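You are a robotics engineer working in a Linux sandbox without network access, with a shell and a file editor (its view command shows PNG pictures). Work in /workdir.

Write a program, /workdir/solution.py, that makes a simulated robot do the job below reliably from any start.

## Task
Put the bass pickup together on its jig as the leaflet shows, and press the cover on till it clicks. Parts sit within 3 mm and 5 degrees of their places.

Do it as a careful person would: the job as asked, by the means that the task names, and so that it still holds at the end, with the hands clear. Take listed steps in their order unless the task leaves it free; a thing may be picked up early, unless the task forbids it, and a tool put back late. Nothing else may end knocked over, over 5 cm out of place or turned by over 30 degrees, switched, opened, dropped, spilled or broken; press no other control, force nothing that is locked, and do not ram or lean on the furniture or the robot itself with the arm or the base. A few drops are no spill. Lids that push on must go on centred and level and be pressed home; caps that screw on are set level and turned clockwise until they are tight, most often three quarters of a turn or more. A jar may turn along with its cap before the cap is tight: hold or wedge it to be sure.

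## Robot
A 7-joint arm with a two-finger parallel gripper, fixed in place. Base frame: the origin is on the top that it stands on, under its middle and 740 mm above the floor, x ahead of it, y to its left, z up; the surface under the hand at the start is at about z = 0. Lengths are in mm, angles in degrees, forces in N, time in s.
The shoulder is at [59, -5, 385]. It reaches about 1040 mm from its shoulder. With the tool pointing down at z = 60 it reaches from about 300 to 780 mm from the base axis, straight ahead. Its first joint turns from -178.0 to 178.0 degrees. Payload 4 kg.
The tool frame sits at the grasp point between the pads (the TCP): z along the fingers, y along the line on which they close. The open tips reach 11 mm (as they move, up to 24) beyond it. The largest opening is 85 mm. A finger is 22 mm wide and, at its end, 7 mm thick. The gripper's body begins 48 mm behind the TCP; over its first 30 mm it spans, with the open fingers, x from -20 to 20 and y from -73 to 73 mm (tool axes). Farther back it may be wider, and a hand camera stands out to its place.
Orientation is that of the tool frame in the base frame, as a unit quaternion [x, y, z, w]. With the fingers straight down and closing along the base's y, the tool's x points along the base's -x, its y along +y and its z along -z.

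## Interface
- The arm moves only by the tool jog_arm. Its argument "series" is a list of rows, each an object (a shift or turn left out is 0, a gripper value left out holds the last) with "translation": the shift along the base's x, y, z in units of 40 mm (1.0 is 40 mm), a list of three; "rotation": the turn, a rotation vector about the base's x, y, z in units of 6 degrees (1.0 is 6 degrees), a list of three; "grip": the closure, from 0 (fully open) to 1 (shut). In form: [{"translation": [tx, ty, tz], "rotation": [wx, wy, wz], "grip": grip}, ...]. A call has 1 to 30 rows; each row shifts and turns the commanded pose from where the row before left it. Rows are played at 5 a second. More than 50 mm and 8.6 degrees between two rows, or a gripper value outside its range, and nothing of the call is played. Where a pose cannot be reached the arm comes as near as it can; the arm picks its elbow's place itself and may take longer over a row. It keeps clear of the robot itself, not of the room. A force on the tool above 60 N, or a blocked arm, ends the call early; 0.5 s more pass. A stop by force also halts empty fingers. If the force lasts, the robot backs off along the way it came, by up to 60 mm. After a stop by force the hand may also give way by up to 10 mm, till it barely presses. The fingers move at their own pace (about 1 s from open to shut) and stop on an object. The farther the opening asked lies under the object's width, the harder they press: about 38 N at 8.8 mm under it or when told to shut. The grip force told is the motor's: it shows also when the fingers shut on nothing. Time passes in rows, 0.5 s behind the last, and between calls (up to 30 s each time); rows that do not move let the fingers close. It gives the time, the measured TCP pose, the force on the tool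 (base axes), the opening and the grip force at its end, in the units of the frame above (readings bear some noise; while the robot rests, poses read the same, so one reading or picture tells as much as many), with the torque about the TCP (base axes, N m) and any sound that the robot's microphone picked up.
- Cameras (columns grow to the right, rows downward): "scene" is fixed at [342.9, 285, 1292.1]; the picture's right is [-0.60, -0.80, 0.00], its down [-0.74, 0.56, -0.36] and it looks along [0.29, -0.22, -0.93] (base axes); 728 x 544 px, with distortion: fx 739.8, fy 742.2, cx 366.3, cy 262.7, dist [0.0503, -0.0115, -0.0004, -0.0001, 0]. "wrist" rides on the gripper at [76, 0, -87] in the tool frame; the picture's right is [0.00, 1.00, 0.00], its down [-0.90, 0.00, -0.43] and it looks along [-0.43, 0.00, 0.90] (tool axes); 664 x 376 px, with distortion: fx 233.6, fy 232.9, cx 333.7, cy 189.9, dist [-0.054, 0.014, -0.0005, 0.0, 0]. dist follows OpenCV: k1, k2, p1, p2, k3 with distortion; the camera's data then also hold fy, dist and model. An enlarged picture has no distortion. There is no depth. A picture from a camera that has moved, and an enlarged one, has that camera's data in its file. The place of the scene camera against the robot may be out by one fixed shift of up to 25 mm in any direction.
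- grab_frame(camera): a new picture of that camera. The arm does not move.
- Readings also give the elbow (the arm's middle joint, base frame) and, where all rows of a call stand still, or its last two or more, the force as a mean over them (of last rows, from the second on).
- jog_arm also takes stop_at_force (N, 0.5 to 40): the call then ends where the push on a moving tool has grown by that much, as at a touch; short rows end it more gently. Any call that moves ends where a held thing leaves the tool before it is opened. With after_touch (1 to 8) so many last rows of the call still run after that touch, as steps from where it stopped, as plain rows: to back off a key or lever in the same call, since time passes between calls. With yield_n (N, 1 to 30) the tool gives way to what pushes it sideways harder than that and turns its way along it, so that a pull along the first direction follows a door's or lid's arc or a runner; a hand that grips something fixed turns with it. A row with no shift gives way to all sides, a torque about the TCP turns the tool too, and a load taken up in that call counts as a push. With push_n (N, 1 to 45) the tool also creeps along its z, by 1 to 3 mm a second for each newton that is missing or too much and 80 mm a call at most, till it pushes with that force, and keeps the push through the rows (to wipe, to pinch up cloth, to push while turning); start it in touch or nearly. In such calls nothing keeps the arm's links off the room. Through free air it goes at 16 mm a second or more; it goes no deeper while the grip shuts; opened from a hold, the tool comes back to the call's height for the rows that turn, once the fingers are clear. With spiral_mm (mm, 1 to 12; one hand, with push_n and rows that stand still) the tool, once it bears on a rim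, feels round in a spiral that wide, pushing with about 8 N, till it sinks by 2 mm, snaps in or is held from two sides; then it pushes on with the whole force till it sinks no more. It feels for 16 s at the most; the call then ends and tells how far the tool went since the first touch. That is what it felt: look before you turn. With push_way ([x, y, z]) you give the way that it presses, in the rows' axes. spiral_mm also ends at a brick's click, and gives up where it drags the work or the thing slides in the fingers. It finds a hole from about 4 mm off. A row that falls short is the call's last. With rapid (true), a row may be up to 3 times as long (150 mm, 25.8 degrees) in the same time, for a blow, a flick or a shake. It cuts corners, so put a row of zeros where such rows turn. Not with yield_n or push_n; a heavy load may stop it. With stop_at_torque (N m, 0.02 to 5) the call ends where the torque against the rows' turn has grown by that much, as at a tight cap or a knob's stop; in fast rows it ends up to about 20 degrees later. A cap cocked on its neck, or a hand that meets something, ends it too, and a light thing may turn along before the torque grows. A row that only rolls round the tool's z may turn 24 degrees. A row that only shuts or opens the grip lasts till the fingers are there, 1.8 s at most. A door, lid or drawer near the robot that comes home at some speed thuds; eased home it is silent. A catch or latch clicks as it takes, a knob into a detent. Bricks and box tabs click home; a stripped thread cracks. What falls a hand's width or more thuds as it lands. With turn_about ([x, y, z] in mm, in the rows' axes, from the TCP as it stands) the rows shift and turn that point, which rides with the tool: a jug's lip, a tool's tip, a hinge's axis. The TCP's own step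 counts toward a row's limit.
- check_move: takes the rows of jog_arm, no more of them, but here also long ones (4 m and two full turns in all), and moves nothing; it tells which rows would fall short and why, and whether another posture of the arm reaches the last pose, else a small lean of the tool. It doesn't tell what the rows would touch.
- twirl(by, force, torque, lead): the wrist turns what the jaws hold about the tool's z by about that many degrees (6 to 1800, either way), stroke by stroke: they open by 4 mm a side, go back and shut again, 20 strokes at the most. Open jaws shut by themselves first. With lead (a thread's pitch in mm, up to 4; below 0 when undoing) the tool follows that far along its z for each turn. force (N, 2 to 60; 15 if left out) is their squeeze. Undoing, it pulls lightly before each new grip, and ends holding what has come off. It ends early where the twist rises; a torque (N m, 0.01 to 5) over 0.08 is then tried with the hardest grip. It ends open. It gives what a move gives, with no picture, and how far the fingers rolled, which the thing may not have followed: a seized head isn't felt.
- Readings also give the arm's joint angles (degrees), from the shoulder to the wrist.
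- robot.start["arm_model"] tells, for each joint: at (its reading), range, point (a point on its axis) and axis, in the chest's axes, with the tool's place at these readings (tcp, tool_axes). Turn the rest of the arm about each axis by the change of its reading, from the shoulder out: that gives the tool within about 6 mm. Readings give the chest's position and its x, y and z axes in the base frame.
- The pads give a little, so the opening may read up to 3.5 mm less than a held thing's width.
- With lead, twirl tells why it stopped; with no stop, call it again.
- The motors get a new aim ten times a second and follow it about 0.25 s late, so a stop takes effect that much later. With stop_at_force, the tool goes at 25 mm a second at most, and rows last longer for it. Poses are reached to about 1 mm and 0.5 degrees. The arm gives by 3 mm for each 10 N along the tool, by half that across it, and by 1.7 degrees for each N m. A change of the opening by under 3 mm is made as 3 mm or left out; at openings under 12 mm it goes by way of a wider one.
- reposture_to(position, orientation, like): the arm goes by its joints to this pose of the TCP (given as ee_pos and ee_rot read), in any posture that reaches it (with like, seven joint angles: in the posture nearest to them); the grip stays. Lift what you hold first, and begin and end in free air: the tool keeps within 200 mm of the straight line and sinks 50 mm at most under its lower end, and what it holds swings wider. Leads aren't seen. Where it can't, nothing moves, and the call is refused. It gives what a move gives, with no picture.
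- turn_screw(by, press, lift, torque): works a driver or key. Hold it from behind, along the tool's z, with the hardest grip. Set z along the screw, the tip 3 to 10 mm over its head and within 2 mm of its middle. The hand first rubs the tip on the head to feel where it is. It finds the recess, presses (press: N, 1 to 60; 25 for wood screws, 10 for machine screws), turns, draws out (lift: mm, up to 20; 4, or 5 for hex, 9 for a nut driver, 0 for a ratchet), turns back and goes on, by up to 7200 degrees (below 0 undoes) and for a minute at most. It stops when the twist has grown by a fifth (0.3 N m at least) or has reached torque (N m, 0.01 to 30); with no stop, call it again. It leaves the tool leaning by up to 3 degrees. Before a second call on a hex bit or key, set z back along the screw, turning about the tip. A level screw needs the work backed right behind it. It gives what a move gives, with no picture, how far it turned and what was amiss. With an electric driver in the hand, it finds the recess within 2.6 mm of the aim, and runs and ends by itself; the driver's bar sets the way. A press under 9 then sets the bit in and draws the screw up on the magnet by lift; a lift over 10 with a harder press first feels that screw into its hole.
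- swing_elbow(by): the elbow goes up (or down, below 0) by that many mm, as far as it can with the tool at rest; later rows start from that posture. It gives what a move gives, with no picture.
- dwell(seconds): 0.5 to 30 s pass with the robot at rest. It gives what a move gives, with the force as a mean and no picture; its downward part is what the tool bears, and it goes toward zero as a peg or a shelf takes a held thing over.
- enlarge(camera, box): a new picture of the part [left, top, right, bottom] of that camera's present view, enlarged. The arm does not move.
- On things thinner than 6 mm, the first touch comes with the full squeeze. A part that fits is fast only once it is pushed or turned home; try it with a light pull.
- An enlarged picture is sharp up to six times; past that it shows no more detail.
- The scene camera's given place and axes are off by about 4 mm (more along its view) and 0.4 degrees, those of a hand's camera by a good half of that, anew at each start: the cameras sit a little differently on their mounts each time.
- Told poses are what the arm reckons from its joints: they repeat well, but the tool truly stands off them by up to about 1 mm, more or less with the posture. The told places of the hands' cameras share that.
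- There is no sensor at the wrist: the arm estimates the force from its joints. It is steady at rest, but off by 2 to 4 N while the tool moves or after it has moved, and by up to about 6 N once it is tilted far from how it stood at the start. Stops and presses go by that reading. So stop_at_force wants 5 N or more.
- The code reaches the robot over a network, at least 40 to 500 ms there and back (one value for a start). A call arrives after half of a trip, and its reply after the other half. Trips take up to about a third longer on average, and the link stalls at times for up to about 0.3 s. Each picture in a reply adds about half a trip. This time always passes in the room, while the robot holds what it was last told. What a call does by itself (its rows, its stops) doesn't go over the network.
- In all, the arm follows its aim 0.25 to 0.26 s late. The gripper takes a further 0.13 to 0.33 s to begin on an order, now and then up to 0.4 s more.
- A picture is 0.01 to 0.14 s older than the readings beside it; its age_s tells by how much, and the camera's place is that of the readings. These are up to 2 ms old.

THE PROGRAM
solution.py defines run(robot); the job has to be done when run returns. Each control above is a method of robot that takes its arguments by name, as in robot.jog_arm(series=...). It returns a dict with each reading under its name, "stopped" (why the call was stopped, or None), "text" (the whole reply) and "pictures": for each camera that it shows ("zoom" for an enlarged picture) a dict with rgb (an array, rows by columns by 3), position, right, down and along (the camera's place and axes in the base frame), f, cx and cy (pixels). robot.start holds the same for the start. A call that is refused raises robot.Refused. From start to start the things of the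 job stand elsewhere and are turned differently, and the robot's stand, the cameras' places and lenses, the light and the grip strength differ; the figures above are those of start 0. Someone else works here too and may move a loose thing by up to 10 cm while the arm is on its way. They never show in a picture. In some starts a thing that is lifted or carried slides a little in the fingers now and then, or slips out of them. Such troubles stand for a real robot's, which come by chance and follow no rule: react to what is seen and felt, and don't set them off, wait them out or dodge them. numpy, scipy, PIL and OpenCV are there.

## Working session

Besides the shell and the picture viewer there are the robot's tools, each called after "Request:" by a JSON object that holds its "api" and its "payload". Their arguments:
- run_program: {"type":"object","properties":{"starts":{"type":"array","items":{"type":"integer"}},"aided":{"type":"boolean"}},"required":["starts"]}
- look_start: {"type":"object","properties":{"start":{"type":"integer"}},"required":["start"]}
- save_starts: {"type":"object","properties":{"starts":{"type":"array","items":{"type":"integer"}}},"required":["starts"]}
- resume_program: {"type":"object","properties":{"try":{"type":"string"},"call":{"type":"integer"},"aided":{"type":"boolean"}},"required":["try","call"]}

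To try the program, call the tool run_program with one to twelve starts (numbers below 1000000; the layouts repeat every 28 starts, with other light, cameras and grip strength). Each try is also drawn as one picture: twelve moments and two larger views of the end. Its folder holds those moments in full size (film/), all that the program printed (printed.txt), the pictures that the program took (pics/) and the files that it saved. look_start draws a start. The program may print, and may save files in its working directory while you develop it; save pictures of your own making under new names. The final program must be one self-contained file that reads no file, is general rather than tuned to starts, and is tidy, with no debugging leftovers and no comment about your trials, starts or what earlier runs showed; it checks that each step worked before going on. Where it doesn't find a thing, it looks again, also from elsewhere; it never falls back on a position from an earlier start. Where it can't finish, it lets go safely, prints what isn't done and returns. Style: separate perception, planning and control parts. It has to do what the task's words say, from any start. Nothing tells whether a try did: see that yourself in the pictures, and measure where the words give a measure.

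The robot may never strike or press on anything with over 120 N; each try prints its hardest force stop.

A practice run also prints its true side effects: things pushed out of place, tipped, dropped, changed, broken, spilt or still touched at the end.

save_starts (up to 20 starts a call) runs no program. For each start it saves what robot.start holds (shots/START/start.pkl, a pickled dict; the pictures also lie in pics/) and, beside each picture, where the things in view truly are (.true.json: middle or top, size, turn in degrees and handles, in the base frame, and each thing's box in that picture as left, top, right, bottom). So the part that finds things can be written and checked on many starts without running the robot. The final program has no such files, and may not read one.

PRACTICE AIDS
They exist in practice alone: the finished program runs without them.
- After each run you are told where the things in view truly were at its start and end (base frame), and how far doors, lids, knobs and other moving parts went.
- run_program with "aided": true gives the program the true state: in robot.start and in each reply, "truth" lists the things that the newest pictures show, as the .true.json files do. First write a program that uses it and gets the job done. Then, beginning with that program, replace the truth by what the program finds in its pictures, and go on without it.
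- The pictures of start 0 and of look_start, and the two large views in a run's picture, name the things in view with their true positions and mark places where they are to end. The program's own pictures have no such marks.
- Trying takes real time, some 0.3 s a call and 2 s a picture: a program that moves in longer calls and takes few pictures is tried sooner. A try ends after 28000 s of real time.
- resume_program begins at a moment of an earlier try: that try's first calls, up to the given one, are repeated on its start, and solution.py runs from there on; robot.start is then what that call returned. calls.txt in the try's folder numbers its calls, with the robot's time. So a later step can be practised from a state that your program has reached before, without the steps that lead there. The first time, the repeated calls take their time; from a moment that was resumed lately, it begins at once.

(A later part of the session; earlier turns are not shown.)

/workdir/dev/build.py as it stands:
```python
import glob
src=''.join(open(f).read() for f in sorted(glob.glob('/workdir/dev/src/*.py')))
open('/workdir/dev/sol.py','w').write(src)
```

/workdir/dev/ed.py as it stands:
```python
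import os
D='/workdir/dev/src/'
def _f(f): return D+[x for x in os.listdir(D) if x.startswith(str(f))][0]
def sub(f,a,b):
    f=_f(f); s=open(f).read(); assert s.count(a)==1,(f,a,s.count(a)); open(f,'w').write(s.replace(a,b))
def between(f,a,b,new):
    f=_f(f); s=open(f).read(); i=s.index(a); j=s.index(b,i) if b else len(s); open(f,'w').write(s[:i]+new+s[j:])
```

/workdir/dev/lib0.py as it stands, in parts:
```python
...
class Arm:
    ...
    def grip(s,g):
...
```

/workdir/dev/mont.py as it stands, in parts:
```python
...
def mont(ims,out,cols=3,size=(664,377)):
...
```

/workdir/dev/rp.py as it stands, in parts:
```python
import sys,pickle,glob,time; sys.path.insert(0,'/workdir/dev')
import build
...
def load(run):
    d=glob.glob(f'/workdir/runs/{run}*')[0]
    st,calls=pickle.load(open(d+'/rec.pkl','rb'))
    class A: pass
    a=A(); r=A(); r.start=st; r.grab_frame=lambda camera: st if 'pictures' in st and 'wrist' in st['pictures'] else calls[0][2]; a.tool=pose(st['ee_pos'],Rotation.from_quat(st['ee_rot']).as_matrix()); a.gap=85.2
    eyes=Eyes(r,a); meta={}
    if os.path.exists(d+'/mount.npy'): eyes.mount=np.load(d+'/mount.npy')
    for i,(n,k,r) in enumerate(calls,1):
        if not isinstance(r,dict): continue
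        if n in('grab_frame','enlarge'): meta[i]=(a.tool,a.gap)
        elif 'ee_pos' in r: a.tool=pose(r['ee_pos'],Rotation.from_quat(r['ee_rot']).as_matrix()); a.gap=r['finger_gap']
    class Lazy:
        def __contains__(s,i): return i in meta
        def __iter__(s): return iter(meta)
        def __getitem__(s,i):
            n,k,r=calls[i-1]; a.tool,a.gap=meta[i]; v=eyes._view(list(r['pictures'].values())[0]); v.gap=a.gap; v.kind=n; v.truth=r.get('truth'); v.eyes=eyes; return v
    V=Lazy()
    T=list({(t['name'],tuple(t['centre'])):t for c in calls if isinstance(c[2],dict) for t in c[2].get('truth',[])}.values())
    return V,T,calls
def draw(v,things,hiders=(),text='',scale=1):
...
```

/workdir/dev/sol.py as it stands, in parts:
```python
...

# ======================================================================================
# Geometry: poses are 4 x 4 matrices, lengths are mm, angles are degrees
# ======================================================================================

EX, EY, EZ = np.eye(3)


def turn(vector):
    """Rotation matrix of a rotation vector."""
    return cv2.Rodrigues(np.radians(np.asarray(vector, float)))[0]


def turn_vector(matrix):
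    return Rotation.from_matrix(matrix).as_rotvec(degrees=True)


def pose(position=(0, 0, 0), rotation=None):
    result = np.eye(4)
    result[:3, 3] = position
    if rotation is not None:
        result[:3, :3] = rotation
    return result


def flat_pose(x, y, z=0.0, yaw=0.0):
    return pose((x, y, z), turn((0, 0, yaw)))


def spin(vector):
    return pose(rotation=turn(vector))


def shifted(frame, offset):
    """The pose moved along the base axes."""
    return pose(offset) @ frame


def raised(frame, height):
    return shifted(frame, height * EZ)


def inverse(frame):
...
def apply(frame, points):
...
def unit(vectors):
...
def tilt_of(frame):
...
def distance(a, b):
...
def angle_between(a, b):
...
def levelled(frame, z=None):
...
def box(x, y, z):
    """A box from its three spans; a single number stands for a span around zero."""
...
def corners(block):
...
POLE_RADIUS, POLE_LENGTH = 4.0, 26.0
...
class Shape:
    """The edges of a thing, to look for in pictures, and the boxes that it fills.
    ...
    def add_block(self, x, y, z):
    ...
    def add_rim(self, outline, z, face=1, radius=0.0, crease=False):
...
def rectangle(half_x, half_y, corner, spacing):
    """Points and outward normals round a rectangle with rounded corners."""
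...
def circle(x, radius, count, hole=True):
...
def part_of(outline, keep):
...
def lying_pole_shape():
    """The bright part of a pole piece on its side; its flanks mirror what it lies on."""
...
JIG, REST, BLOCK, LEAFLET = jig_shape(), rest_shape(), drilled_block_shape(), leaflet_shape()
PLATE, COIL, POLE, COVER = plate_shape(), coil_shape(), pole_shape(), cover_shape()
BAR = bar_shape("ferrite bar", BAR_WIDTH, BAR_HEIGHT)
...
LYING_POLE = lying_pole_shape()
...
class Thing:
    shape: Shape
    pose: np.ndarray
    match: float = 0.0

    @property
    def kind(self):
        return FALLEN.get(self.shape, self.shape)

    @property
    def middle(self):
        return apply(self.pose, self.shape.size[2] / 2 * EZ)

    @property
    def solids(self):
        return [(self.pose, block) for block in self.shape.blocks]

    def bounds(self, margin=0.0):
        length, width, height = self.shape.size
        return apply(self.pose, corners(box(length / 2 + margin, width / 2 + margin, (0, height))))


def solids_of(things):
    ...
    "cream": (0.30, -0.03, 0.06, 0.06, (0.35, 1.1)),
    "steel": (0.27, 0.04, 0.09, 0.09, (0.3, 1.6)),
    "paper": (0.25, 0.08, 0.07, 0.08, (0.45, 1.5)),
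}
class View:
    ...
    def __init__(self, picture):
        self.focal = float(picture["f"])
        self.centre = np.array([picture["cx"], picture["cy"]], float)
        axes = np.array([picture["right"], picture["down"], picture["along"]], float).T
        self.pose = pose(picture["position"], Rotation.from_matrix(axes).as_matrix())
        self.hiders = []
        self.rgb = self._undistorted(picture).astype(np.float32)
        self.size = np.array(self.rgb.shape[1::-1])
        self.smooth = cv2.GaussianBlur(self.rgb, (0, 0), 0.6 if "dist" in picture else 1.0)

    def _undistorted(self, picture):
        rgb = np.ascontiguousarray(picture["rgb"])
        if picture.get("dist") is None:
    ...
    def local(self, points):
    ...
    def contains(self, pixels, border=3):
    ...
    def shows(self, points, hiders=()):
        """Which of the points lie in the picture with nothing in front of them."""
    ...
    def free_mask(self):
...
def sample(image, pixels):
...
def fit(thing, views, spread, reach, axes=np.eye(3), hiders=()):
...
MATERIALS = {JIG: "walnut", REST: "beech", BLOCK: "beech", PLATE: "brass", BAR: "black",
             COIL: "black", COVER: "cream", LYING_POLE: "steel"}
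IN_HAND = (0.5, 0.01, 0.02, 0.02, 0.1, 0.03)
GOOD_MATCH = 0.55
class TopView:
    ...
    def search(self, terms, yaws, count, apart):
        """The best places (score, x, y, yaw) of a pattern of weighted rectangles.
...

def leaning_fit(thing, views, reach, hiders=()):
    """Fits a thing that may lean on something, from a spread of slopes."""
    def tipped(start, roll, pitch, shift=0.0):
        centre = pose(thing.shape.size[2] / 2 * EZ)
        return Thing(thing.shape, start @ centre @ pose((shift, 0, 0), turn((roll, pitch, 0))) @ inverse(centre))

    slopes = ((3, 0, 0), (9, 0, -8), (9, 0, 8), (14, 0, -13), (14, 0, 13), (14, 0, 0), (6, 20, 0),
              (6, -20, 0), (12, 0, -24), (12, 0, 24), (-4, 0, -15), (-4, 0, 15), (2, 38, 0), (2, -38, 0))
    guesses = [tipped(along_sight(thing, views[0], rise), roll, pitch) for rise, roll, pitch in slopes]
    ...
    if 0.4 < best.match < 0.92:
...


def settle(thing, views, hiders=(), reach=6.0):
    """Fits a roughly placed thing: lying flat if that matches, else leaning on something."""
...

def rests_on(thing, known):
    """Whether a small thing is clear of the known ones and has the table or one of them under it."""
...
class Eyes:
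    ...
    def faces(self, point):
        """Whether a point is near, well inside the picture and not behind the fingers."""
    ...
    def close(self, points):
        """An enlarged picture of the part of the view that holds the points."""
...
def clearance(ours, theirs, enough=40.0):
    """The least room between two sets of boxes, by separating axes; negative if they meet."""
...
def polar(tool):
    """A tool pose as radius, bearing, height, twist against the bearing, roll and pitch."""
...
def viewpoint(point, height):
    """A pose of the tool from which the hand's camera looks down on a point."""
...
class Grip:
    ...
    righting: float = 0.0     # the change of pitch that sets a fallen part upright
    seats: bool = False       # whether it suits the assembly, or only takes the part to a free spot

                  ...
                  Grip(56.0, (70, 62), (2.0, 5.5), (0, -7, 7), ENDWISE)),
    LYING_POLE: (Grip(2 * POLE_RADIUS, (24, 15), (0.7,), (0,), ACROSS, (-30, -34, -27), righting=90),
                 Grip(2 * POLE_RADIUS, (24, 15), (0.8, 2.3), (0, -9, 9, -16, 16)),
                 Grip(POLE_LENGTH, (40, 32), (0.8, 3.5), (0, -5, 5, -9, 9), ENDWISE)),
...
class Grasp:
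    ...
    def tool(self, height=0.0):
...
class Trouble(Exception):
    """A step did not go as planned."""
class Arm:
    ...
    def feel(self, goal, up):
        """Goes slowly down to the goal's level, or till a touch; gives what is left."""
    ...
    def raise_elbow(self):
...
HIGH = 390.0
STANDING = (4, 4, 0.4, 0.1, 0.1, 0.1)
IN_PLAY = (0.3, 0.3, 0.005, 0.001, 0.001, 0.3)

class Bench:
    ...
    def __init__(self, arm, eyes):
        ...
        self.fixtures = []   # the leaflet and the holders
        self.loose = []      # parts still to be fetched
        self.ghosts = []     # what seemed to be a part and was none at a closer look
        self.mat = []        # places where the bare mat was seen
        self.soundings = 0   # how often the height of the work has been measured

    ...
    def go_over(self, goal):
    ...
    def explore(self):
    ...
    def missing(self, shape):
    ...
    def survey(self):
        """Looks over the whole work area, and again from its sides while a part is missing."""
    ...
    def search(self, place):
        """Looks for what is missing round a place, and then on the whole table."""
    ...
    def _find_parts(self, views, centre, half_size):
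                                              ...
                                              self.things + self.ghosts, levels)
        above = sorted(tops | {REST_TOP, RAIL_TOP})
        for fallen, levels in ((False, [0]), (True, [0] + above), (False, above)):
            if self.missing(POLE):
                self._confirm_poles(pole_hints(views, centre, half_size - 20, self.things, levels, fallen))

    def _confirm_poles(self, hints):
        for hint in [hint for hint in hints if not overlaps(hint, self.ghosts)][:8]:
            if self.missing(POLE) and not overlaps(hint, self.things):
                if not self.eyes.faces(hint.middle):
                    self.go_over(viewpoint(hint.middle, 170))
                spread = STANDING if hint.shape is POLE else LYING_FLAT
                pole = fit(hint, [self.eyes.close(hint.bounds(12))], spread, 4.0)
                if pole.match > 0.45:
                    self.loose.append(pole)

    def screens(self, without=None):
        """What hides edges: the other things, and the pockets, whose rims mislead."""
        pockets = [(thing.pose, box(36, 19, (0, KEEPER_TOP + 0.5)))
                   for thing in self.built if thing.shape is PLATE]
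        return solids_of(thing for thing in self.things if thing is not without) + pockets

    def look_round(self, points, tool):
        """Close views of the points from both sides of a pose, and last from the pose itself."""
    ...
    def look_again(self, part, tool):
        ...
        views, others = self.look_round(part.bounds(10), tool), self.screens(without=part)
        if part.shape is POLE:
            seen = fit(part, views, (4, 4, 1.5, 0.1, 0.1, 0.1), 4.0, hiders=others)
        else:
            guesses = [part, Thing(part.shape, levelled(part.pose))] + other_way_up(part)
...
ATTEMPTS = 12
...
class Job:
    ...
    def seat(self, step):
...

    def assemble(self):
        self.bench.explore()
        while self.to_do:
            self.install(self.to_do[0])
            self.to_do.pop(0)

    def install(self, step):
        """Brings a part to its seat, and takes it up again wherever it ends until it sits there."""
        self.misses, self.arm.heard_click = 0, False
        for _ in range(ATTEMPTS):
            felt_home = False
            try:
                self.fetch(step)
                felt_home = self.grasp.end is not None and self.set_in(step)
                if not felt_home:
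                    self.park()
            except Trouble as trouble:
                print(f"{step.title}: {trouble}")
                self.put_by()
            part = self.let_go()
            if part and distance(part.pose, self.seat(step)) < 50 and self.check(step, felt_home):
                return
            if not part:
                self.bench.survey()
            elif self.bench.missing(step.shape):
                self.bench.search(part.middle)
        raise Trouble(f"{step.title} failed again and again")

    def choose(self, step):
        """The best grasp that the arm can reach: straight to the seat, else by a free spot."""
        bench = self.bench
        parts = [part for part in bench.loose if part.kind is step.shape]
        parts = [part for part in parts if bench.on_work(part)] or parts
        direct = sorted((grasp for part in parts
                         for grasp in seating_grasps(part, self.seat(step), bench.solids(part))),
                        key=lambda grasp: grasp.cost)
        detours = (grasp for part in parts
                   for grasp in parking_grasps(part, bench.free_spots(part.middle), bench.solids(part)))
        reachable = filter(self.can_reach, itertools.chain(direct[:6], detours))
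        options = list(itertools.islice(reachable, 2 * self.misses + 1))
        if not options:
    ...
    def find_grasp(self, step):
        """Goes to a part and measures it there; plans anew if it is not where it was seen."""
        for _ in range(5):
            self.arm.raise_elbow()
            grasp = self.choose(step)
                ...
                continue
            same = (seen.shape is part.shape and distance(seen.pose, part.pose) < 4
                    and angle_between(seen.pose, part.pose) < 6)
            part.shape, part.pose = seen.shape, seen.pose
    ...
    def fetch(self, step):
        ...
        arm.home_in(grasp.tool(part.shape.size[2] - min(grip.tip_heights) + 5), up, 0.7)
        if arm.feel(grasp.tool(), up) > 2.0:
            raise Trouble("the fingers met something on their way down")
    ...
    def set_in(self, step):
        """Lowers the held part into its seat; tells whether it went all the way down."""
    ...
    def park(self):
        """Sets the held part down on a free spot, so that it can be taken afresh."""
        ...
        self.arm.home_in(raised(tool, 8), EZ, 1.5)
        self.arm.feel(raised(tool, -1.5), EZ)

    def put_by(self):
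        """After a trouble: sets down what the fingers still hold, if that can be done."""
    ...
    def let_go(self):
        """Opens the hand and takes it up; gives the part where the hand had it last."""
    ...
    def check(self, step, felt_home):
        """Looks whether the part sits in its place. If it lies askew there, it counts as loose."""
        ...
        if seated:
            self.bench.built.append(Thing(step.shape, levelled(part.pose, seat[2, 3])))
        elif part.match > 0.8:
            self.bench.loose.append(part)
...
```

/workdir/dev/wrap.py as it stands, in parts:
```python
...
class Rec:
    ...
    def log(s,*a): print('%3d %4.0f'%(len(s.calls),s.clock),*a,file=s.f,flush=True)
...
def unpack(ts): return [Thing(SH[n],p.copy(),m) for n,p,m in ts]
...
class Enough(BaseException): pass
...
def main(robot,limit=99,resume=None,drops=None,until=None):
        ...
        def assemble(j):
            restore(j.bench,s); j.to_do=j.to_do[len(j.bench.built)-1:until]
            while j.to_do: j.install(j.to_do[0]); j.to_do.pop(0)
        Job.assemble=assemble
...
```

```bash
cd /workdir; rm -rf dev/src_v3; cp -r dev/src dev/src_v3; python3 - <<'E'
import sys; sys.path.insert(0,'/workdir/dev')
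from ed import sub, between
between(35,'def rests_on(thing, known):',None,'''# ======================================================================================
# Perception: pole pieces, which mirror their surroundings but for a bright top
# ======================================================================================

STANDING = (4, 4, 0.6, 0.1, 0.1, 0.1)
GLINT_HEIGHTS = np.arange(6.0, 78.0, 2.0)
CLEAR_STREAK = 0.25


def glint_map(view):
    """How much the small bright patches of a picture stand out, and the pixels where they peak."""
    grain = view.eye[2] / view.focal
    disc = cv2.getStructuringElement(cv2.MORPH_ELLIPSE, (int(15 / grain) | 1,) * 2)
    patches = cv2.morphologyEx(view.shine, cv2.MORPH_TOPHAT, disc)
    patches = cv2.GaussianBlur(patches, (0, 0), 1.6 / grain) * view.free_mask()
    peaks = (patches == cv2.dilate(patches, disc)) & (patches > 0.1)
    return patches, np.argwhere(peaks)[:, ::-1]


def glints(views, known):
    """Points in space that are bright in several views and on no known thing; the clearest first."""
    solids, maps = solids_of(known), [glint_map(view) for view in views]
    found = []
    for view, (_, peaks) in zip(views, maps):
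        rays = np.c_[(peaks - view.centre) / view.focal, np.ones(len(peaks))] @ view.pose[:3, :3].T
        rays = rays[rays[:, 2] < -0.8 * np.hypot(*rays[:, :2].T)]
        points = view.eye + rays[:, None] * ((GLINT_HEIGHTS - view.eye[2]) / rays[:, 2:])[..., None]
        if not len(points):
            continue
        seen = np.array([other.shows(points.reshape(-1, 3), solids).reshape(points.shape[:2]) for other in views])
        values = np.array([sample(patches, np.clip(other.pixels(other.local(points)), 0, other.size))
                           for other, (patches, _) in zip(views, maps)])
        scores = np.sum(np.sqrt(np.maximum(values, 0)) * seen, 0) / (seen.sum(0) + 1.0)
        scores = (scores + 0.5 * np.where(seen, values, 9.0).min(0)) * seen[views.index(view)]
        found += [(row.max(), ray[row.argmax()]) for row, ray in zip(scores, points)]
    chosen = []
    for score, point in sorted(found, key=lambda entry: -entry[0])[:200]:
        if (score > 0.25 and all(np.linalg.norm(point - other) > 13 for other in chosen)
                and clearance([(pose(point), box(0.1, 0.1, 0.1))], solids, 5.0) > 2.5):
            chosen.append(point)
    return chosen


def ground_under(point, solids):
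    """The height of the highest surface under a point."""
    heights = [0.0]
    for frame, block in solids:
        x, y, z = apply(inverse(frame), point)
        if z > block[1, 2] and np.all(np.clip((x, y), *block[:, :2]) == (x, y)):
            heights.append(apply(frame, (x, y, block[1, 2]))[2])
    return max(heights)


def streak_contrast(views, middles, axes):
    """For many poles on their sides: by how much each is brighter than what is round it."""
    along = np.array([-9, -4.5, 0, 4.5, 9])[:, None] * axes[:, None]
    contrasts = []
    for view in views:
        sight = unit(view.eye - middles)
        side = unit(np.cross(axes, sight))[:, None]
        lit = unit(np.cross(axes, np.cross(sight + EZ, axes)))
        streak = (middles + 3.0 * lit)[:, None] + along
        line, tip = middles[:, None] + along, 16.5 * axes[:, None] + np.linspace(-2, 2, 5)[:, None] * side
        points = np.concatenate([streak - 1.2 * side, streak + 1.2 * side, line - 6 * side, line + 6 * side,
                                 middles[:, None] - tip, middles[:, None] + tip], axis=1)
        pixels = np.clip(view.pixels(view.local(points)), 0, view.size)
        values = sample(view.shine, pixels).reshape(-1, 6, 5)
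        bright, dark = values[:, :2].mean(1), values[:, 2:].mean(2)
        contrasts.append(0.7 * (bright.min(1) - dark.max(1)) + 0.3 * (bright.mean(1) - dark.mean(1)))
    return np.mean(contrasts, axis=0)


def lying_pole(middle, views, rise, slope):
    """The pole on its side that shows best near a point, within some rise and slope."""
    random = np.random.default_rng(0)
    limits = np.array([13, 13, rise, 90, slope])
    trials = random.uniform(-1, 1, (4000, 5)) * limits
    for spread in 0.12 * 0.6 ** np.arange(6):
        yaw, pitch = np.radians(trials[:, 3:].T)
        axes = np.c_[np.cos(yaw) * np.cos(pitch), np.sin(yaw) * np.cos(pitch), -np.sin(pitch)]
        contrasts = streak_contrast(views, middle + trials[:, :3], axes)
        best = trials[np.argsort(-contrasts)[:20]]
        trials = np.vstack([best, np.repeat(best, 60, 0) + random.normal(0, spread, (1200, 5)) * limits])
    frame = flat_pose(*middle + best[0, :3], best[0, 3]) @ spin(best[0, 4] * EY) @ pose(-POLE_RADIUS * EZ)
    return Thing(LYING_POLE, frame, contrasts.max())


def find_pole(glint, views, solids):
    """The pole piece, standing or fallen, whose bright top is near a point; or None."""
    level = ground_under(glint, solids)
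    if glint[2] > level + POLE_LENGTH - 9:
        pole = fit(Thing(POLE, flat_pose(*glint[:2], level)), views, STANDING, 4.0, hiders=solids)
        if pole.match > GOOD_MATCH:
            return pole
    flat = lying_pole(np.append(glint[:2], level + POLE_RADIUS), views, 0.0, 0.0)
    leaning = lying_pole(glint - POLE_RADIUS * EZ, views, 6.0, 60.0)
    pole = leaning if leaning.match > 1.3 * flat.match and len(views) > 2 else flat
    return pole if pole.match > CLEAR_STREAK else None
''')
sub(30,'''else 1.0)

    def _undistorted''','''else 1.0)
        self.shine = np.log(self.smooth[..., 2] + 8.0)   # steel stands out most in blue

    def _undistorted''')
sub(70,'STANDING = (4, 4, 0.4, 0.1, 0.1, 0.1)\n','')
E
cat > dev/t7.py <<'E'
"""Glints and poles on the drop data."""
import sys; sys.path.insert(0,'/workdir/dev')
from rp import *
ims=[]
for run in sys.argv[1:] or ('027','028','029'):
    V,T,calls=load(run); S=pickle.load(open(glob.glob(f'/workdir/runs/{run}*')[0]+'/states.pkl','rb'))
    for k,s in S.items():
        if s['tag'][0]!='drop': continue
        _,place,n0,n1=s['tag']; known=unpack(s['built'])+unpack(s['fixtures'])+unpack(s['loose'])
        views=[V[i] for i in V if n0<i<=n1]; close=[V[i] for i in V if n1<i<=k]
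        tr=list({tuple(t['centre']):t for v in views+close for t in v.truth or [] if t['name']=='pole piece'}.values())
        top=lambda t: np.array(t['centre'])+EZ*(13 if t['tilt']<20 else 3.5)
        tr=[t for t in tr if not any(np.linalg.norm(q.middle-t['centre'])<6 for q in known if q.shape is POLE)]
        t0=time.time(); G=glints(views,known); dt=time.time()-t0
        t=min(tr,key=lambda t:np.linalg.norm((place-t['centre'])[:2])); rank=int(np.argmin([np.linalg.norm(g-top(t)) for g in G]))
        print(run,k,'n',len(G),'true',len(tr),'ranks',sorted(int(np.argmin([np.linalg.norm(g-top(q)) for g in G])) if min(np.linalg.norm(g-top(q)) for g in G)<13 else -1 for q in tr),'err',(G[rank]-top(t)).round(1),'%.1fs'%dt,end=' | ')
        t0=time.time(); p=find_pole(G[rank],close,solids_of(known))
        print(p and '%s m%.2f t%.0f e%s'%(p.shape.name[:4],p.match,tilt_of(p.pose),(p.middle-t['centre']).round(1)),'true tilt',t['tilt'],'%.1fs'%(time.time()-t0))
        v=close[-1]; im=draw(v,[p] if p else [],text=f'{run} {k}'); ims.append(im[:,130:530])
mont(ims,'/workdir/v/a.png',cols=6)
E
python3 dev/t7.py
```

```text
027 39 n 23 true 1 ranks [0] err [ 0.9 -0.  -2. ] 1.8s | pole m0.83 t0 e[ 0.5 -0.5  0.7] true tilt 0 0.1s
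027 80 n 19 true 2 ranks [0, 1] err [-0.6 -8.1  0.5] 1.6s | fall m0.69 t0 e[ 0.2 -0.4  0. ] true tilt 90 0.2s
027 118 n 35 true 3 ranks [-1, 0, 2] err [ 1.4  0.3 -2. ] 1.4s | pole m0.78 t0 e[ 0.4 -0.4  0.2] true tilt 0 0.1s
027 156 n 27 true 4 ranks [0, 1, 2, 9] err [ 0.9  0.8 -2. ] 1.6s | pole m0.83 t0 e[-0.1 -0.6  0.7] true tilt 0 0.1s
028 40 n 27 true 1 ranks [0] err [6.4 1.8 0.5] 1.5s | fall m0.85 t0 e[-0.6 -0.3  0. ] true tilt 90 0.2s
028 78 n 34 true 2 ranks [0, 1] err [ 2.9 -3.5 -1.5] 1.5s | fall m0.85 t0 e[-1.4  1.5  0. ] true tilt 90 0.2s
028 114 n 31 true 3 ranks [0, 1, 2] err [-0.3  0.9 -1.5] 1.7s | fall m0.87 t0 e[-1.9 -3.2  0. ] true tilt 90 0.2s
028 152 n 37 true 4 ranks [0, 1, 2, 3] err [-0.9  0.1  0. ] 1.4s | pole m0.79 t0 e[-1.3 -0.5  0.3] true tilt 0 0.1s
029 40 n 29 true 1 ranks [0] err [ 6.7 -4.9 -1.5] 1.4s | fall m0.79 t0 e[ 0.4 -1.1  0. ] true tilt 90 0.2s
029 78 n 33 true 2 ranks [0, 2] err [-6.1 -5.  -1.5] 1.5s | fall m0.72 t0 e[1.8 1.7 0. ] true tilt 90 0.2s
029 116 n 29 true 3 ranks [0, 1, 2] err [6.8 4.1 0.5] 1.4s | fall m0.60 t0 e[-7.   1.5  0. ] true tilt 90 0.2s
029 157 n 33 true 4 ranks [1, 2, 3, 4] err [-3.4  2.8 -1.5] 1.4s | fall m0.86 t0 e[-0.5  0.1 -0.2] true tilt 90 0.2s
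```

View /workdir/v/a.png

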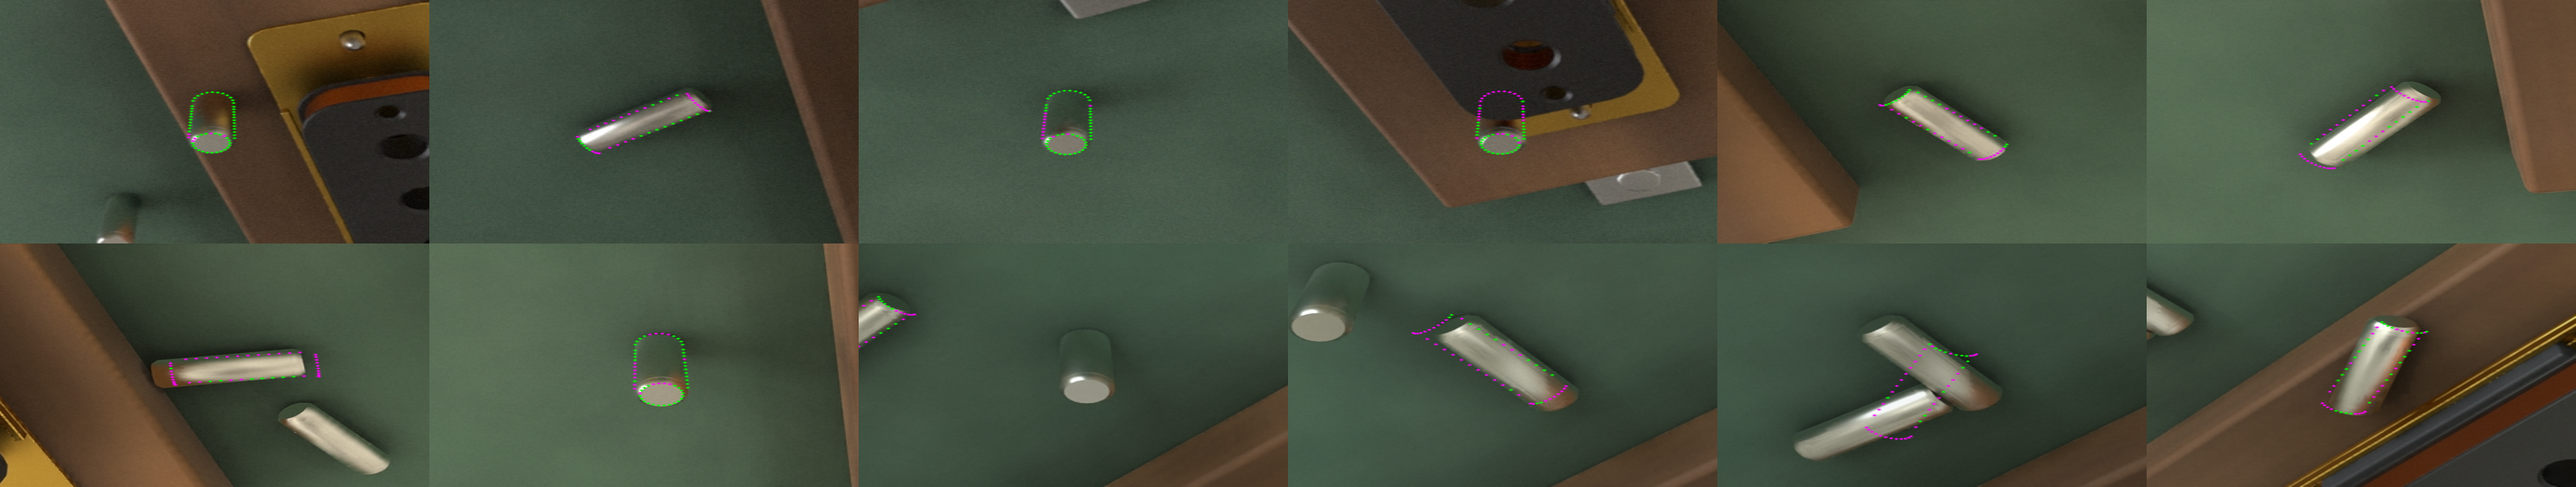

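```bash
cd /workdir; cat > dev/t8.py <<'E'
"""False glints on the drop data; glints in first surveys."""
import sys; sys.path.insert(0,'/workdir/dev')
from rp import *
top=lambda t: np.array(t['centre'])+EZ*(13 if t['tilt']<20 else 3.5)
if 'f' in sys.argv[1]:
  for run in ('027','028','029'):
    V,T,calls=load(run); S=pickle.load(open(glob.glob(f'/workdir/runs/{run}*')[0]+'/states.pkl','rb'))
    for k,s in list((k,s) for k,s in S.items() if s['tag'][0]=='drop')[::3]:
        _,place,n0,n1=s['tag']; known=unpack(s['built'])+unpack(s['fixtures'])+unpack(s['loose'])
        views=[V[i] for i in V if n0<i<=n1]; tr=[t for v in views for t in v.truth or [] if t['name']=='pole piece']
        o=[]
        for g in glints(views,known)[:14]:
            v=[v for v in views[::-1] if v.kind=='enlarge' and v.contains(v.pixels(v.local(g[None])),25)[0]][:1]
            p=find_pole(g,v,solids_of(known)) if v else None
            o.append('%s%s%s'%('T' if min(np.linalg.norm(g-top(t)) for t in tr)<13 else '',apply(inverse(known[0].pose),g).round().astype(int),'?' if not v else '-' if not p else '%s%.2f'%(p.shape.name[0],p.match)))
        print(run,k,' '.join(o).replace('  ',' ').replace('[ ','['))
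if 's' in sys.argv[1]:
  for d in sorted(glob.glob('/workdir/runs/*/states.pkl')):
    run=d.split('/')[-2]; S=pickle.load(open(d,'rb')); ks=[k for k in S if S[k]['tag'][0]=='find' and k<40]; ki=[k for k in S if S[k]['tag']=='install' and 15<k<70]
    if not ks or not ki: continue
    V,T,calls=load(run); s=S[ki[0]]; k=ks[0]; known=[t for t in unpack(s['built'])+unpack(s['fixtures'])+unpack(s['loose']) if t.kind is not POLE]
    views=[V[i] for i in V if i<=k and V[i].kind=='grab_frame'][-4:]
    tr=list({tuple(t['centre']):t for i in V if i<=ki[0] for t in calls[i-1][2].get('truth',[]) if t['name']=='pole piece'}.values())
    t0=time.time(); G=glints(views,known)
    print(run,len(G),'%.1fs'%(time.time()-t0),sorted((int(np.argmin([np.linalg.norm(g-top(q)) for g in G])),int(min(np.linalg.norm(g-top(q)) for g in G))) for q in tr))
E
python3 dev/t8.py fs
```

```text
027 39 T[-41 -32 44]- [28 6 48]- [-49 -4 52]- [-167 -88  20]? [-65  0 58]- [-100  -3  14]f0.33 [85 -250  6]? [-180 -141  18]? [-204 -137  28]? [91 0 16]? [-43 90 32]- [-92  8  8]f0.32 [-52 -13 72]- [-179 -186  18]?
027 156 T[-42 -30 46]p0.76 T[8 -74  8]f0.73 T[49 -14 46]p0.75 T[3 -60  8]f0.73 [125 -149  16]? [153 135 64]? [95 -2 12]f0.42 [111 -148  38]? [157 -146  18]? T[130 -27 24]? [225 40 56]? [89 130 70]? [156 -247  6]? [-38 -9 74]f0.25
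028 40 T[-60 -62  8]f0.91 [-90 162 42]? [-94 -1 16]f0.53 [91 9 6]? [104 -9  6]? [90 -9 6]? [-34 -35 62]- [-131 -135  76]? [-42 -44 42]- [104 11  6]? [-79 -14 44]f0.54 [-25 -21 56]f0.26 [-35 -29 76]- [-1 -19 34]f0.25
028 152 T[-34 -50 12]f0.51 T[-67 60  6]f0.87 T[-60 -61  8]f0.93 T[-1 70 26]p0.72 [-98 172 66]? [-83 -1 30]f0.52 [-178 182  16]? [-139 252  6]? [105 -9  6]? [104 12  6]? [16 44 76]- [-146 178  16]? [88 -9 6]? [48 11 58]f0.31
029 40 T[-30 -106  6]f0.86 [96 1 12]? [-105 -12  6]f0.56 [-136 121  10]? [-91 -11  8]f0.50 [-105  9  6]f0.36 [121 -165  16]? [-91 -12 26]f0.50 [34 -15 52]f0.32 [-89 10  6]f0.35 [45 -7 46]- [-25 -31 74]f0.34 [120 -146  16]f0.36 [-10 -16 46]f0.31
029 157 T[-14 -39 26]f0.94 T[22 -67  6]f0.67 T[-27 -107  6]? T[-2 -34 26]f0.94 T[11 -80  6]f0.67 [-17 -43 68]f0.93 [95 -2 12]f0.56 [-182 144  64]? [-169 141  62]? [-105 -12  6]? [-24 -27 64]f0.32 [97 9 6]f0.55 [-4 -46 72]f0.93 [-8 -24 58]f0.94
018_start0 54 1.0s [(0, 3), (3, 2), (5, 2), (9, 3)]
018_start2 60 1.0s [(1, 2), (2, 2), (3, 2), (4, 2)]
018_start5 69 0.9s [(1, 2), (3, 6), (13, 3), (16, 4)]
018_start6 56 1.0s [(1, 2), (2, 1), (7, 2), (8, 4)]
025_start1 61 0.8s [(4, 1), (5, 2), (6, 2), (7, 0)]
025_start13 51 0.9s [(1, 4), (2, 2), (3, 4), (5, 3)]
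025_start2 56 1.0s [(1, 0), (3, 2), (4, 0), (6, 2)]
025_start5 69 1.0s [(2, 2), (3, 5), (7, 5), (17, 2)]
```

```bash
cd /workdir; python3 - <<'E'
import sys; sys.path.insert(0,'/workdir/dev')
from ed import sub, between
between(20,'    shape.add_block(107, 12.1','    return shape','''    for end in (-1, 1):
        shape.add_block((end * 85, end * 107), 12.1, (0, 3.4))
        shape.add_rim(part_of(rectangle(107, 12.1, 0, 3.0), lambda p: end * p[:, 0] > 88), 3.4, crease=True)
        shape.add_block((end * 90, end * 101), 5.5, (0, 8))
        shape.add_block((end * 54, end * 58), 2, (JIG_TOP, JIG_TOP + PIN_TOP))
''')
between(20,'def lying_pole_shape','def cover_shape','''def lying_pole_shape():
    shape = Shape("fallen pole piece", (POLE_LENGTH, 8, 8))
    shape.add_block(POLE_LENGTH / 2, POLE_RADIUS, (0, 2 * POLE_RADIUS))
    return shape


''')
between(35,'def glints(views','def ground_under','''def bright_solids(known):
    """The known things that a pole piece does not stand out against, with a margin."""
    solids = [solid for thing in known if thing.kind in (LEAFLET, COVER, POLE) for solid in thing.solids]
    solids += [solid for thing in known if thing.shape is JIG for solid in thing.solids[1:]]
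    return [(frame, block + [[-2.5], [2.5]]) for frame, block in solids]


def glints(views, known):
    """Points in space that are bright in several views and on no known thing; the likeliest first."""
    solids, bright, maps = solids_of(known), bright_solids(known), [glint_map(view) for view in views]
    found = []
    for index, view in enumerate(views):
        peaks = maps[index][1]
        rays = np.c_[(peaks - view.centre) / view.focal, np.ones(len(peaks))] @ view.pose[:3, :3].T
        rays = rays[rays[:, 2] < -0.8 * np.hypot(*rays[:, :2].T)]
        if not len(rays):
            continue
        points = view.eye + rays[:, None] * ((GLINT_HEIGHTS - view.eye[2]) / rays[:, 2:])[..., None]
        flat = points.reshape(-1, 3)
        seen = np.reshape([other.shows(flat, solids) & other.shows(2 * flat - other.eye, bright)
                           for other in views], (len(views), *points.shape[:2]))
        values = np.array([sample(patches, np.clip(other.pixels(other.local(points)), 0, other.size))
                           for other, (patches, _) in zip(views, maps)])
        scores = np.sum(np.sqrt(np.maximum(values, 0)) * seen, 0) / (seen.sum(0) + 1.0)
        scores = (scores + 0.5 * np.where(seen, values, 9.0).min(0)) * seen[index]
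        found += [(row.max(), ray[row.argmax()]) for row, ray in zip(scores, points) if row.max() > 0.25]
    chosen = []
    for score, point in sorted(found, key=lambda entry: -entry[0])[:200]:
        if (all(np.linalg.norm(point - other) > 15 for _, other in chosen)
                and clearance([(pose(point), box(0.1, 0.1, 0.1))], solids, 5.0) > 2.5):
            height = point[2] - ground_under(point, solids)
            chosen.append((score * (1.0 if abs(height - 25) < 6 or height < 12 else 0.6), point))
    return [point for _, point in sorted(chosen, key=lambda entry: -entry[0])]


''')
E
sed -i 's/im=draw(v,\[p\] if p else \[\]/im=draw(v,[p] if p and p.shape is POLE else []/' dev/t7.py
python3 dev/t8.py fs; cat > dev/t9.py <<'E'
import sys; sys.path.insert(0,'/workdir/dev')
from rp import *
ims=[]
for run in sys.argv[1:]:
    d=glob.glob(f'/workdir/runs/{run}*')[0]; S=pickle.load(open(d+'/states.pkl','rb')); ks=[k for k in S if S[k]['tag'][0]=='find' and k<40]; ki=[k for k in S if S[k]['tag']=='install' and 15<k<70]
    V,T,calls=load(run); s=S[ki[0]]; k=ks[0]; known=[t for t in unpack(s['built'])+unpack(s['fixtures'])+unpack(s['loose']) if t.kind is not POLE]
    views=[V[i] for i in V if i<=k and V[i].kind=='grab_frame'][-4:]; G=glints(views,known)[:14]
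    for v in views[:3]:
        im=np.clip(v.rgb,0,255).astype(np.uint8).copy()
        for n,p in enumerate(v.pixels(v.local(np.array(G))).astype(int)): cv2.circle(im,tuple(int(c) for c in p),7,(255,0,0),1); cv2.putText(im,str(n),(int(p[0])+7,int(p[1])),0,.45,(255,0,0))
        ims.append(im)
mont(ims,'/workdir/v/a.png',cols=3)
E
python3 dev/t9.py 025_start5 018_start6
```

```text
027 39 T[-41 -32 44]- [28 6 48]- [-49 -4 52]- [-167 -88  20]? [85 -250  6]? [-180 -141  18]? [-204 -137  28]? [-179 -186  18]? [23 47 66]- [-164 -63  38]? [-32 10 52]f0.27 [11 0 50]f0.26 [-14 11 52]- [-175 -204  6]?
027 156 T[-42 -30 46]p0.76 T[8 -74  8]f0.73 T[49 -14 46]p0.75 [125 -149  16]? [157 -146  18]? T[130 -27 24]? [156 -247  6]? [-38 -9 74]f0.25 [111 -148  38]? [41 2 52]- [-31 20 30]f0.25 [-29 -19 28]- [-41 36 60]? [114 -7 12]f0.40
028 40 T[-60 -62  8]f0.91 [-90 162 42]? [-1 -19 34]f0.25 [34 7 66]f0.32 [-34 -35 62]- [-42 -44 42]- [-25 -21 56]f0.26 [-1 -5 70]f0.35 [-7 -20 56]p0.57 [37 -35 66]? [-39 -20 62]f0.27 [28 -21 58]f0.29 [11 -21 58]- [44 -19 62]?
028 152 T[-34 -50 12]f0.51 T[-67 60  6]f0.87 T[-60 -61  8]f0.93 T[-1 70 26]p0.72 [-178 182  16]? [-139 252  6]? [-146 178  16]? [-98 172 66]? [30 -2 50]f0.27 [62 -11 28]? [16 44 76]- [-21 -17 58]- [-30  0 64]- [-40 43 62]-
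029 40 T[-30 -106  6]f0.86 [34 -15 52]f0.32 [121 -165  16]? [120 -146  16]f0.36 [-10 -16 46]f0.31 [8 -16 46]f0.33 [-9 4 46]f0.28 [53 -295  6]? [-33 -8 54]f0.28 [-29  4 46]f0.28 [10 4 46]f0.33 [-176  -8  10]? [48 -21 28]- [43 35 26]-
029 157 T[-14 -39 26]f0.94 T[22 -67  6]f0.67 T[-27 -107  6]? T[11 -80  6]f0.67 [-17 -43 68]f0.93 [-24 -27 64]f0.32 [-45  1 46]- [-10  4 46]- [-28  4 46]- [10 4 46]- [67 -280  6]? [-60 -19 26]- [-8 -24 58]f0.94 [28 13 70]-
018_start0 55 1.4s [(0, 3), (3, 2), (5, 2), (7, 3)]
018_start2 67 1.6s [(1, 2), (2, 2), (3, 2), (4, 2)]
018_start5 56 1.5s [(1, 2), (3, 6), (8, 3), (9, 4)]
018_start6 53 1.5s [(0, 2), (1, 1), (5, 2), (7, 4)]
025_start1 51 1.2s [(4, 1), (5, 2), (6, 2), (7, 0)]
025_start13 41 1.3s [(1, 4), (2, 2), (3, 4), (4, 3)]
025_start2 59 1.6s [(1, 0), (3, 2), (4, 0), (6, 2)]
025_start5 73 1.5s [(2, 2), (3, 5), (6, 5), (10, 2)]
```

View /workdir/v/a.png

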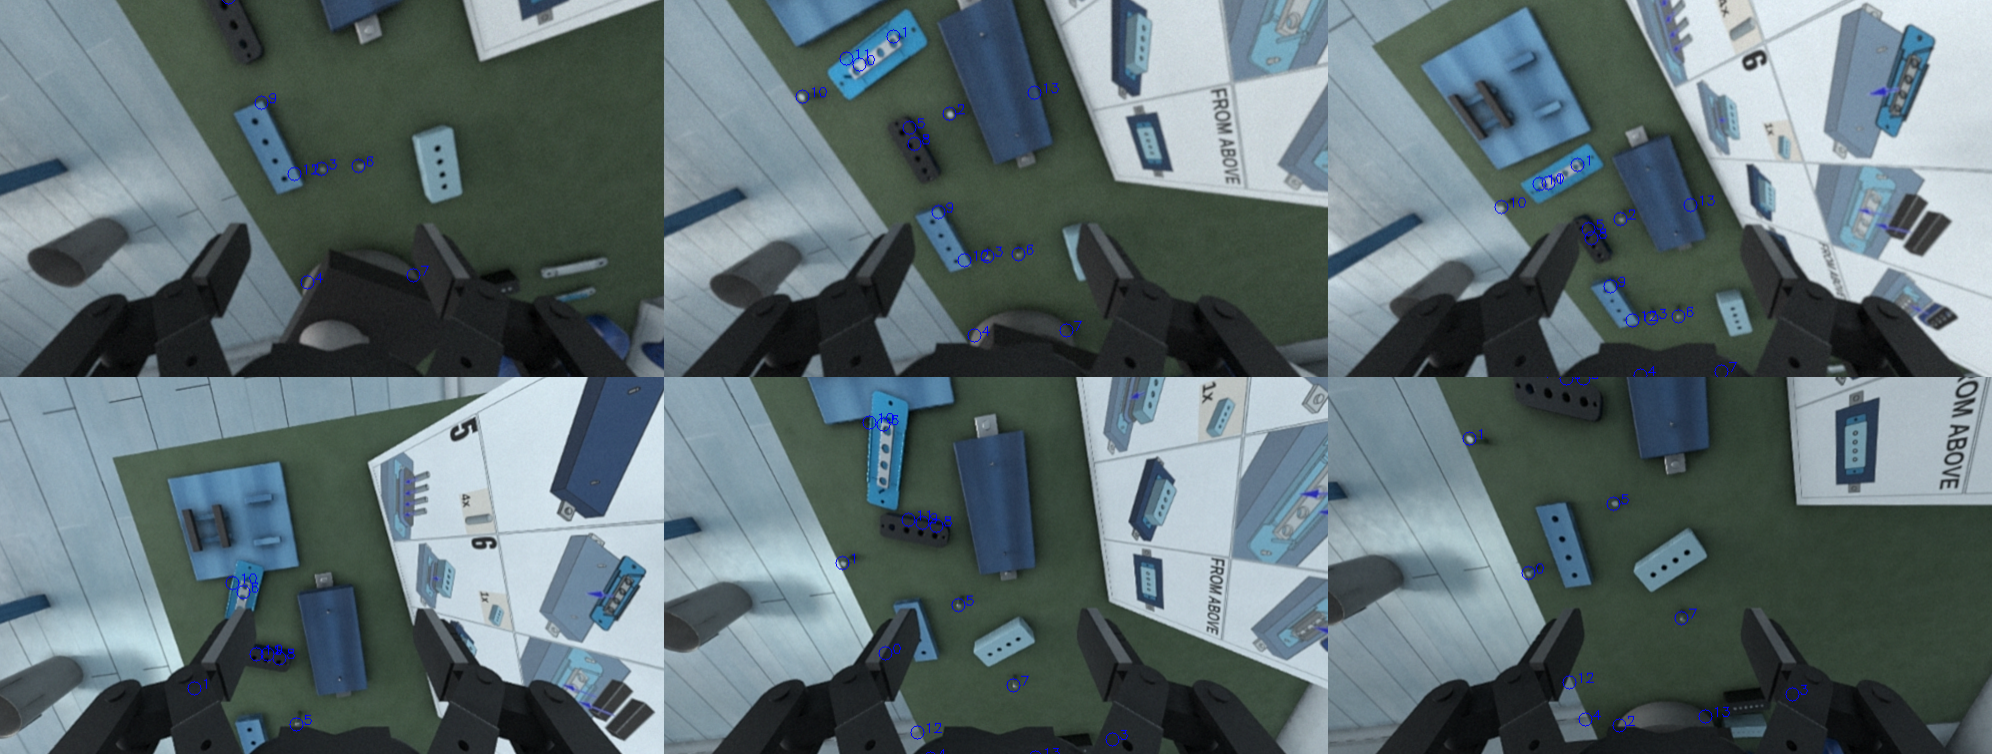

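```bash
cd /workdir; python3 - <<'E'
import sys; sys.path.insert(0,'/workdir/dev')
from ed import sub, between
sub(35,'CLEAR_STREAK = 0.25','CLEAR_STREAK = 0.4')
sub(35,'''    solids += [solid for thing in known if thing.shape is JIG for solid in thing.solids[1:]]
''','''    solids += [solid for thing in known if thing.shape in (JIG, PLATE) for solid in thing.solids[1:]]
''')
sub(35,'''            height = point[2] - ground_under(point, solids)
            chosen.append((score * (1.0 if abs(height - 25) < 6 or height < 12 else 0.6), point))
''','''            level = ground_under(point, solids)
            likely = abs(point[2] - level - 25) < 6 or point[2] - level < 12
            chosen.append((score * (1.0 if likely else 0.6) * (0.7 if level else 1.0), point))
''')
between(35,'def find_pole(',None,'''def find_pole(glint, views, solids):
    """The pole piece, standing or fallen, whose bright top is near a point; or None."""
    level, under_top = ground_under(glint, solids), glint[2] - POLE_LENGTH
    if under_top > level - 9:
        pole = fit(Thing(POLE, flat_pose(*glint[:2], level)), views, STANDING, 4.0, hiders=solids)
        if pole.match > GOOD_MATCH:
            return pole
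    flat = lying_pole(np.append(glint[:2], level + POLE_RADIUS), views, 0.0, 0.0)
    leaning = lying_pole(glint - POLE_RADIUS * EZ, views, 9.0, 60.0) if len(views) > 1 else flat
    pole = leaning if leaning.match > 1.3 * flat.match else flat
    if pole.match < CLEAR_STREAK + 0.15 and under_top > -4:
        sunk = fit(Thing(POLE, flat_pose(*glint[:2], under_top)), views, SUNK, 4.0, hiders=solids)
        if sunk.match > 0.68:
            return sunk
    return pole if pole.match > CLEAR_STREAK else None
''')
sub(35,'STANDING = (4, 4, 0.6, 0.1, 0.1, 0.1)\n','STANDING = (4, 4, 0.6, 0.1, 0.1, 0.1)\nSUNK = (3, 3, 3, 0.1, 0.1, 0.1)\n')
sub(35,', LYING_POLE: "steel"}','}')
sub(30,'''    "steel": (0.27, 0.04, 0.09, 0.09, (0.3, 1.6)),\n''','')
sub(20,'''    @property
    def solids(self):''','''    @property
    def top(self):
        return apply(self.pose, self.shape.size[2] * EZ)

    @property
    def solids(self):''')
between(70,'        above = sorted(tops','    def screens','''        if self.missing(POLE):
            self._find_poles(views)

    def _find_poles(self, views):
        """Looks closely at one glint after the other until no pole piece is missing."""
        hints = [glint for glint in glints(views, self.things) if 200 < polar(pose(glint))[0] < 820]
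        for glint in hints[:14]:
            taken = [thing for thing in self.things + self.ghosts if thing.kind is POLE]
            if any(np.linalg.norm(glint - thing.top) < 13 for thing in taken):
                continue
            if not self.eyes.faces(glint):
                self.go_over(viewpoint(glint, 170))
            view = self.eyes.close(glint + corners(box(22, 22, (-26, 4))))
            pole = find_pole(glint, [view], solids_of(self.things))
            if pole and not any(np.linalg.norm(pole.top - thing.top) < 8 for thing in taken):
                self.loose.append(pole)
                if not self.missing(POLE):
                    return

''')
sub(70,'''        if part.shape is POLE:
            seen = fit(part, views, (4, 4, 1.5, 0.1, 0.1, 0.1), 4.0, hiders=others)
''','''        if part.kind is POLE:
            seen = find_pole(part.top, views, others)
            if seen is None or seen.shape is LYING_POLE:
                return seen and turned_like(seen, part)
''')
sub(35,'''def leaning_fit(''','''def turned_like(thing, other):
    """The thing, described from the end at which the other one is."""
    ends = [thing.pose, thing.pose @ spin((0, 0, 180))]
    return Thing(thing.shape, min(ends, key=lambda end: angle_between(end, other.pose)), thing.match)


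def leaning_fit(''')
sub(70,'''                self.loose = []
''','''                self.loose = []
                self.fixtures = [thing for thing in self.fixtures
                                 if thing.shape is LEAFLET or settle(thing, views).match > GOOD_MATCH]
''')
# grips that feel for the ground
sub(50,'''    seats: bool = False  ''','''    sink: float = 0.0         # how much farther the fingertips go, to feel for the ground
    seats: bool = False  ''')
sub(50,'(-30, -34, -27), righting=90)','(-30, -34, -27), righting=90, sink=1.8)')
sub(50,'(0.8, 2.3), (0, -9, 9, -16, 16))','(0.8, 2.3), (0, -9, 9, -16, 16), sink=1.2)')
sub(80,'if arm.feel(grasp.tool(), up) > 2.0:','if arm.feel(grasp.tool(-grip.sink), up) > 2.0 + grip.sink:')
sub(80,'self.arm.feel(raised(tool, -1.5), EZ)\n\n    def put_by','self.arm.feel(raised(tool, -5.0), EZ)\n\n    def put_by')
between(80,'    def assemble(self):','    def choose(self','''    def assemble(self):
        self.bench.explore()
        while self.to_do:
            self.install(self.to_do[0])

    def install(self, step):
        """Brings a part to its seat, and takes it up again wherever it ends until it sits there."""
        self.misses, self.arm.heard_click = 0, False
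        for _ in range(ATTEMPTS):
            self.attempt(step)
            self.keep_lucky_falls(step.shape)
            if step not in self.to_do:
                return
        raise Trouble(f"{step.title} failed again and again")

    def attempt(self, step):
        felt_home = False
        try:
            self.fetch(step)
            felt_home = self.grasp.end is not None and self.set_in(step)
            if not felt_home:
                self.park()
        except Trouble as trouble:
            print(f"{step.title}: {trouble}")
            self.put_by()
        part = self.let_go()
        if not part:
            self.bench.survey()
            return
        if distance(part.pose, self.seat(step)) < 50:
            self.check(step, felt_home)
        if self.bench.missing(step.shape):
            self.bench.search(part.middle)
        if felt_home and step in self.to_do and self.bench.missing(step.shape):
            self.tick_off(step, self.seat(step))

    def keep_lucky_falls(self, shape):
        """A part that has fallen into an open seat stays there if it sits well."""
        for step in [step for step in self.to_do if step.shape is shape and shape in (BAR, POLE)]:
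            for part in list(self.bench.loose):
                if part.shape is shape and distance(levelled(part.pose, 0), levelled(self.seat(step), 0)) < 1.5:
                    self.bench.loose.remove(part)
                    if not self.check(step, False) and self.bench.missing(shape):
                        self.bench.loose.append(part)

    def tick_off(self, step, frame):
        self.bench.built.append(Thing(step.shape, levelled(frame, self.seat(step)[2, 3])))
        self.to_do.remove(step)

''')
sub(80,'''            self.bench.built.append(Thing(step.shape, levelled(part.pose, seat[2, 3])))
''','''            self.tick_off(step, part.pose)
''')
sub(80,'''        for _ in range(5):
            self.arm.raise_elbow()''','''        for leeway in (1.0, 1.0, 1.5, 2.0, 3.0, 3.0):
            self.arm.raise_elbow()''')
sub(80,'''distance(seen.pose, part.pose) < 4
                    and angle_between(seen.pose, part.pose) < 6)''','''distance(seen.pose, part.pose) < 4 * leeway
                    and angle_between(seen.pose, part.pose) < 6 * leeway)''')
E
sed -i 's/while j.to_do: j.install(j.to_do\[0\]); j.to_do.pop(0)/while j.to_do: j.install(j.to_do[0])/' dev/wrap.py
python3 dev/t8.py s; python3 dev/t7.py | cut -d'|' -f2
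```

```text
018_start0 49 1.6s [(0, 3), (2, 2), (4, 2), (6, 3)]
018_start2 66 1.7s [(1, 2), (2, 2), (3, 2), (4, 2)]
018_start5 50 1.6s [(0, 2), (2, 6), (6, 3), (7, 4)]
018_start6 48 1.7s [(0, 2), (1, 1), (5, 2), (6, 4)]
025_start1 42 1.3s [(0, 1), (1, 2), (2, 2), (3, 0)]
025_start13 38 1.5s [(0, 4), (1, 2), (2, 4), (3, 3)]
025_start2 59 1.8s [(1, 0), (3, 2), (4, 0), (6, 2)]
025_start5 67 1.6s [(0, 2), (1, 5), (4, 5), (7, 2)]
 pole m0.83 t0 e[ 0.5 -0.5  0.7] true tilt 0 0.1s
 fall m0.69 t0 e[ 0.2 -0.4  0. ] true tilt 90 0.2s
 pole m0.78 t0 e[ 0.4 -0.4  0.2] true tilt 0 0.1s
 pole m0.83 t0 e[-0.1 -0.6  0.7] true tilt 0 0.1s
 fall m0.85 t0 e[-0.6 -0.3  0. ] true tilt 90 0.1s
 fall m0.85 t0 e[-1.4  1.5  0. ] true tilt 90 0.2s
 fall m0.87 t0 e[-1.9 -3.2  0. ] true tilt 90 0.2s
 pole m0.79 t0 e[-1.3 -0.5  0.3] true tilt 0 0.1s
 fall m0.79 t0 e[ 0.4 -1.1  0. ] true tilt 90 0.2s
 fall m0.72 t0 e[1.8 1.7 0. ] true tilt 90 0.2s
 fall m0.60 t0 e[-7.   1.5  0. ] true tilt 90 0.2s
 fall m0.86 t0 e[-0.4  0.1 -0.2] true tilt 90 0.3s
```

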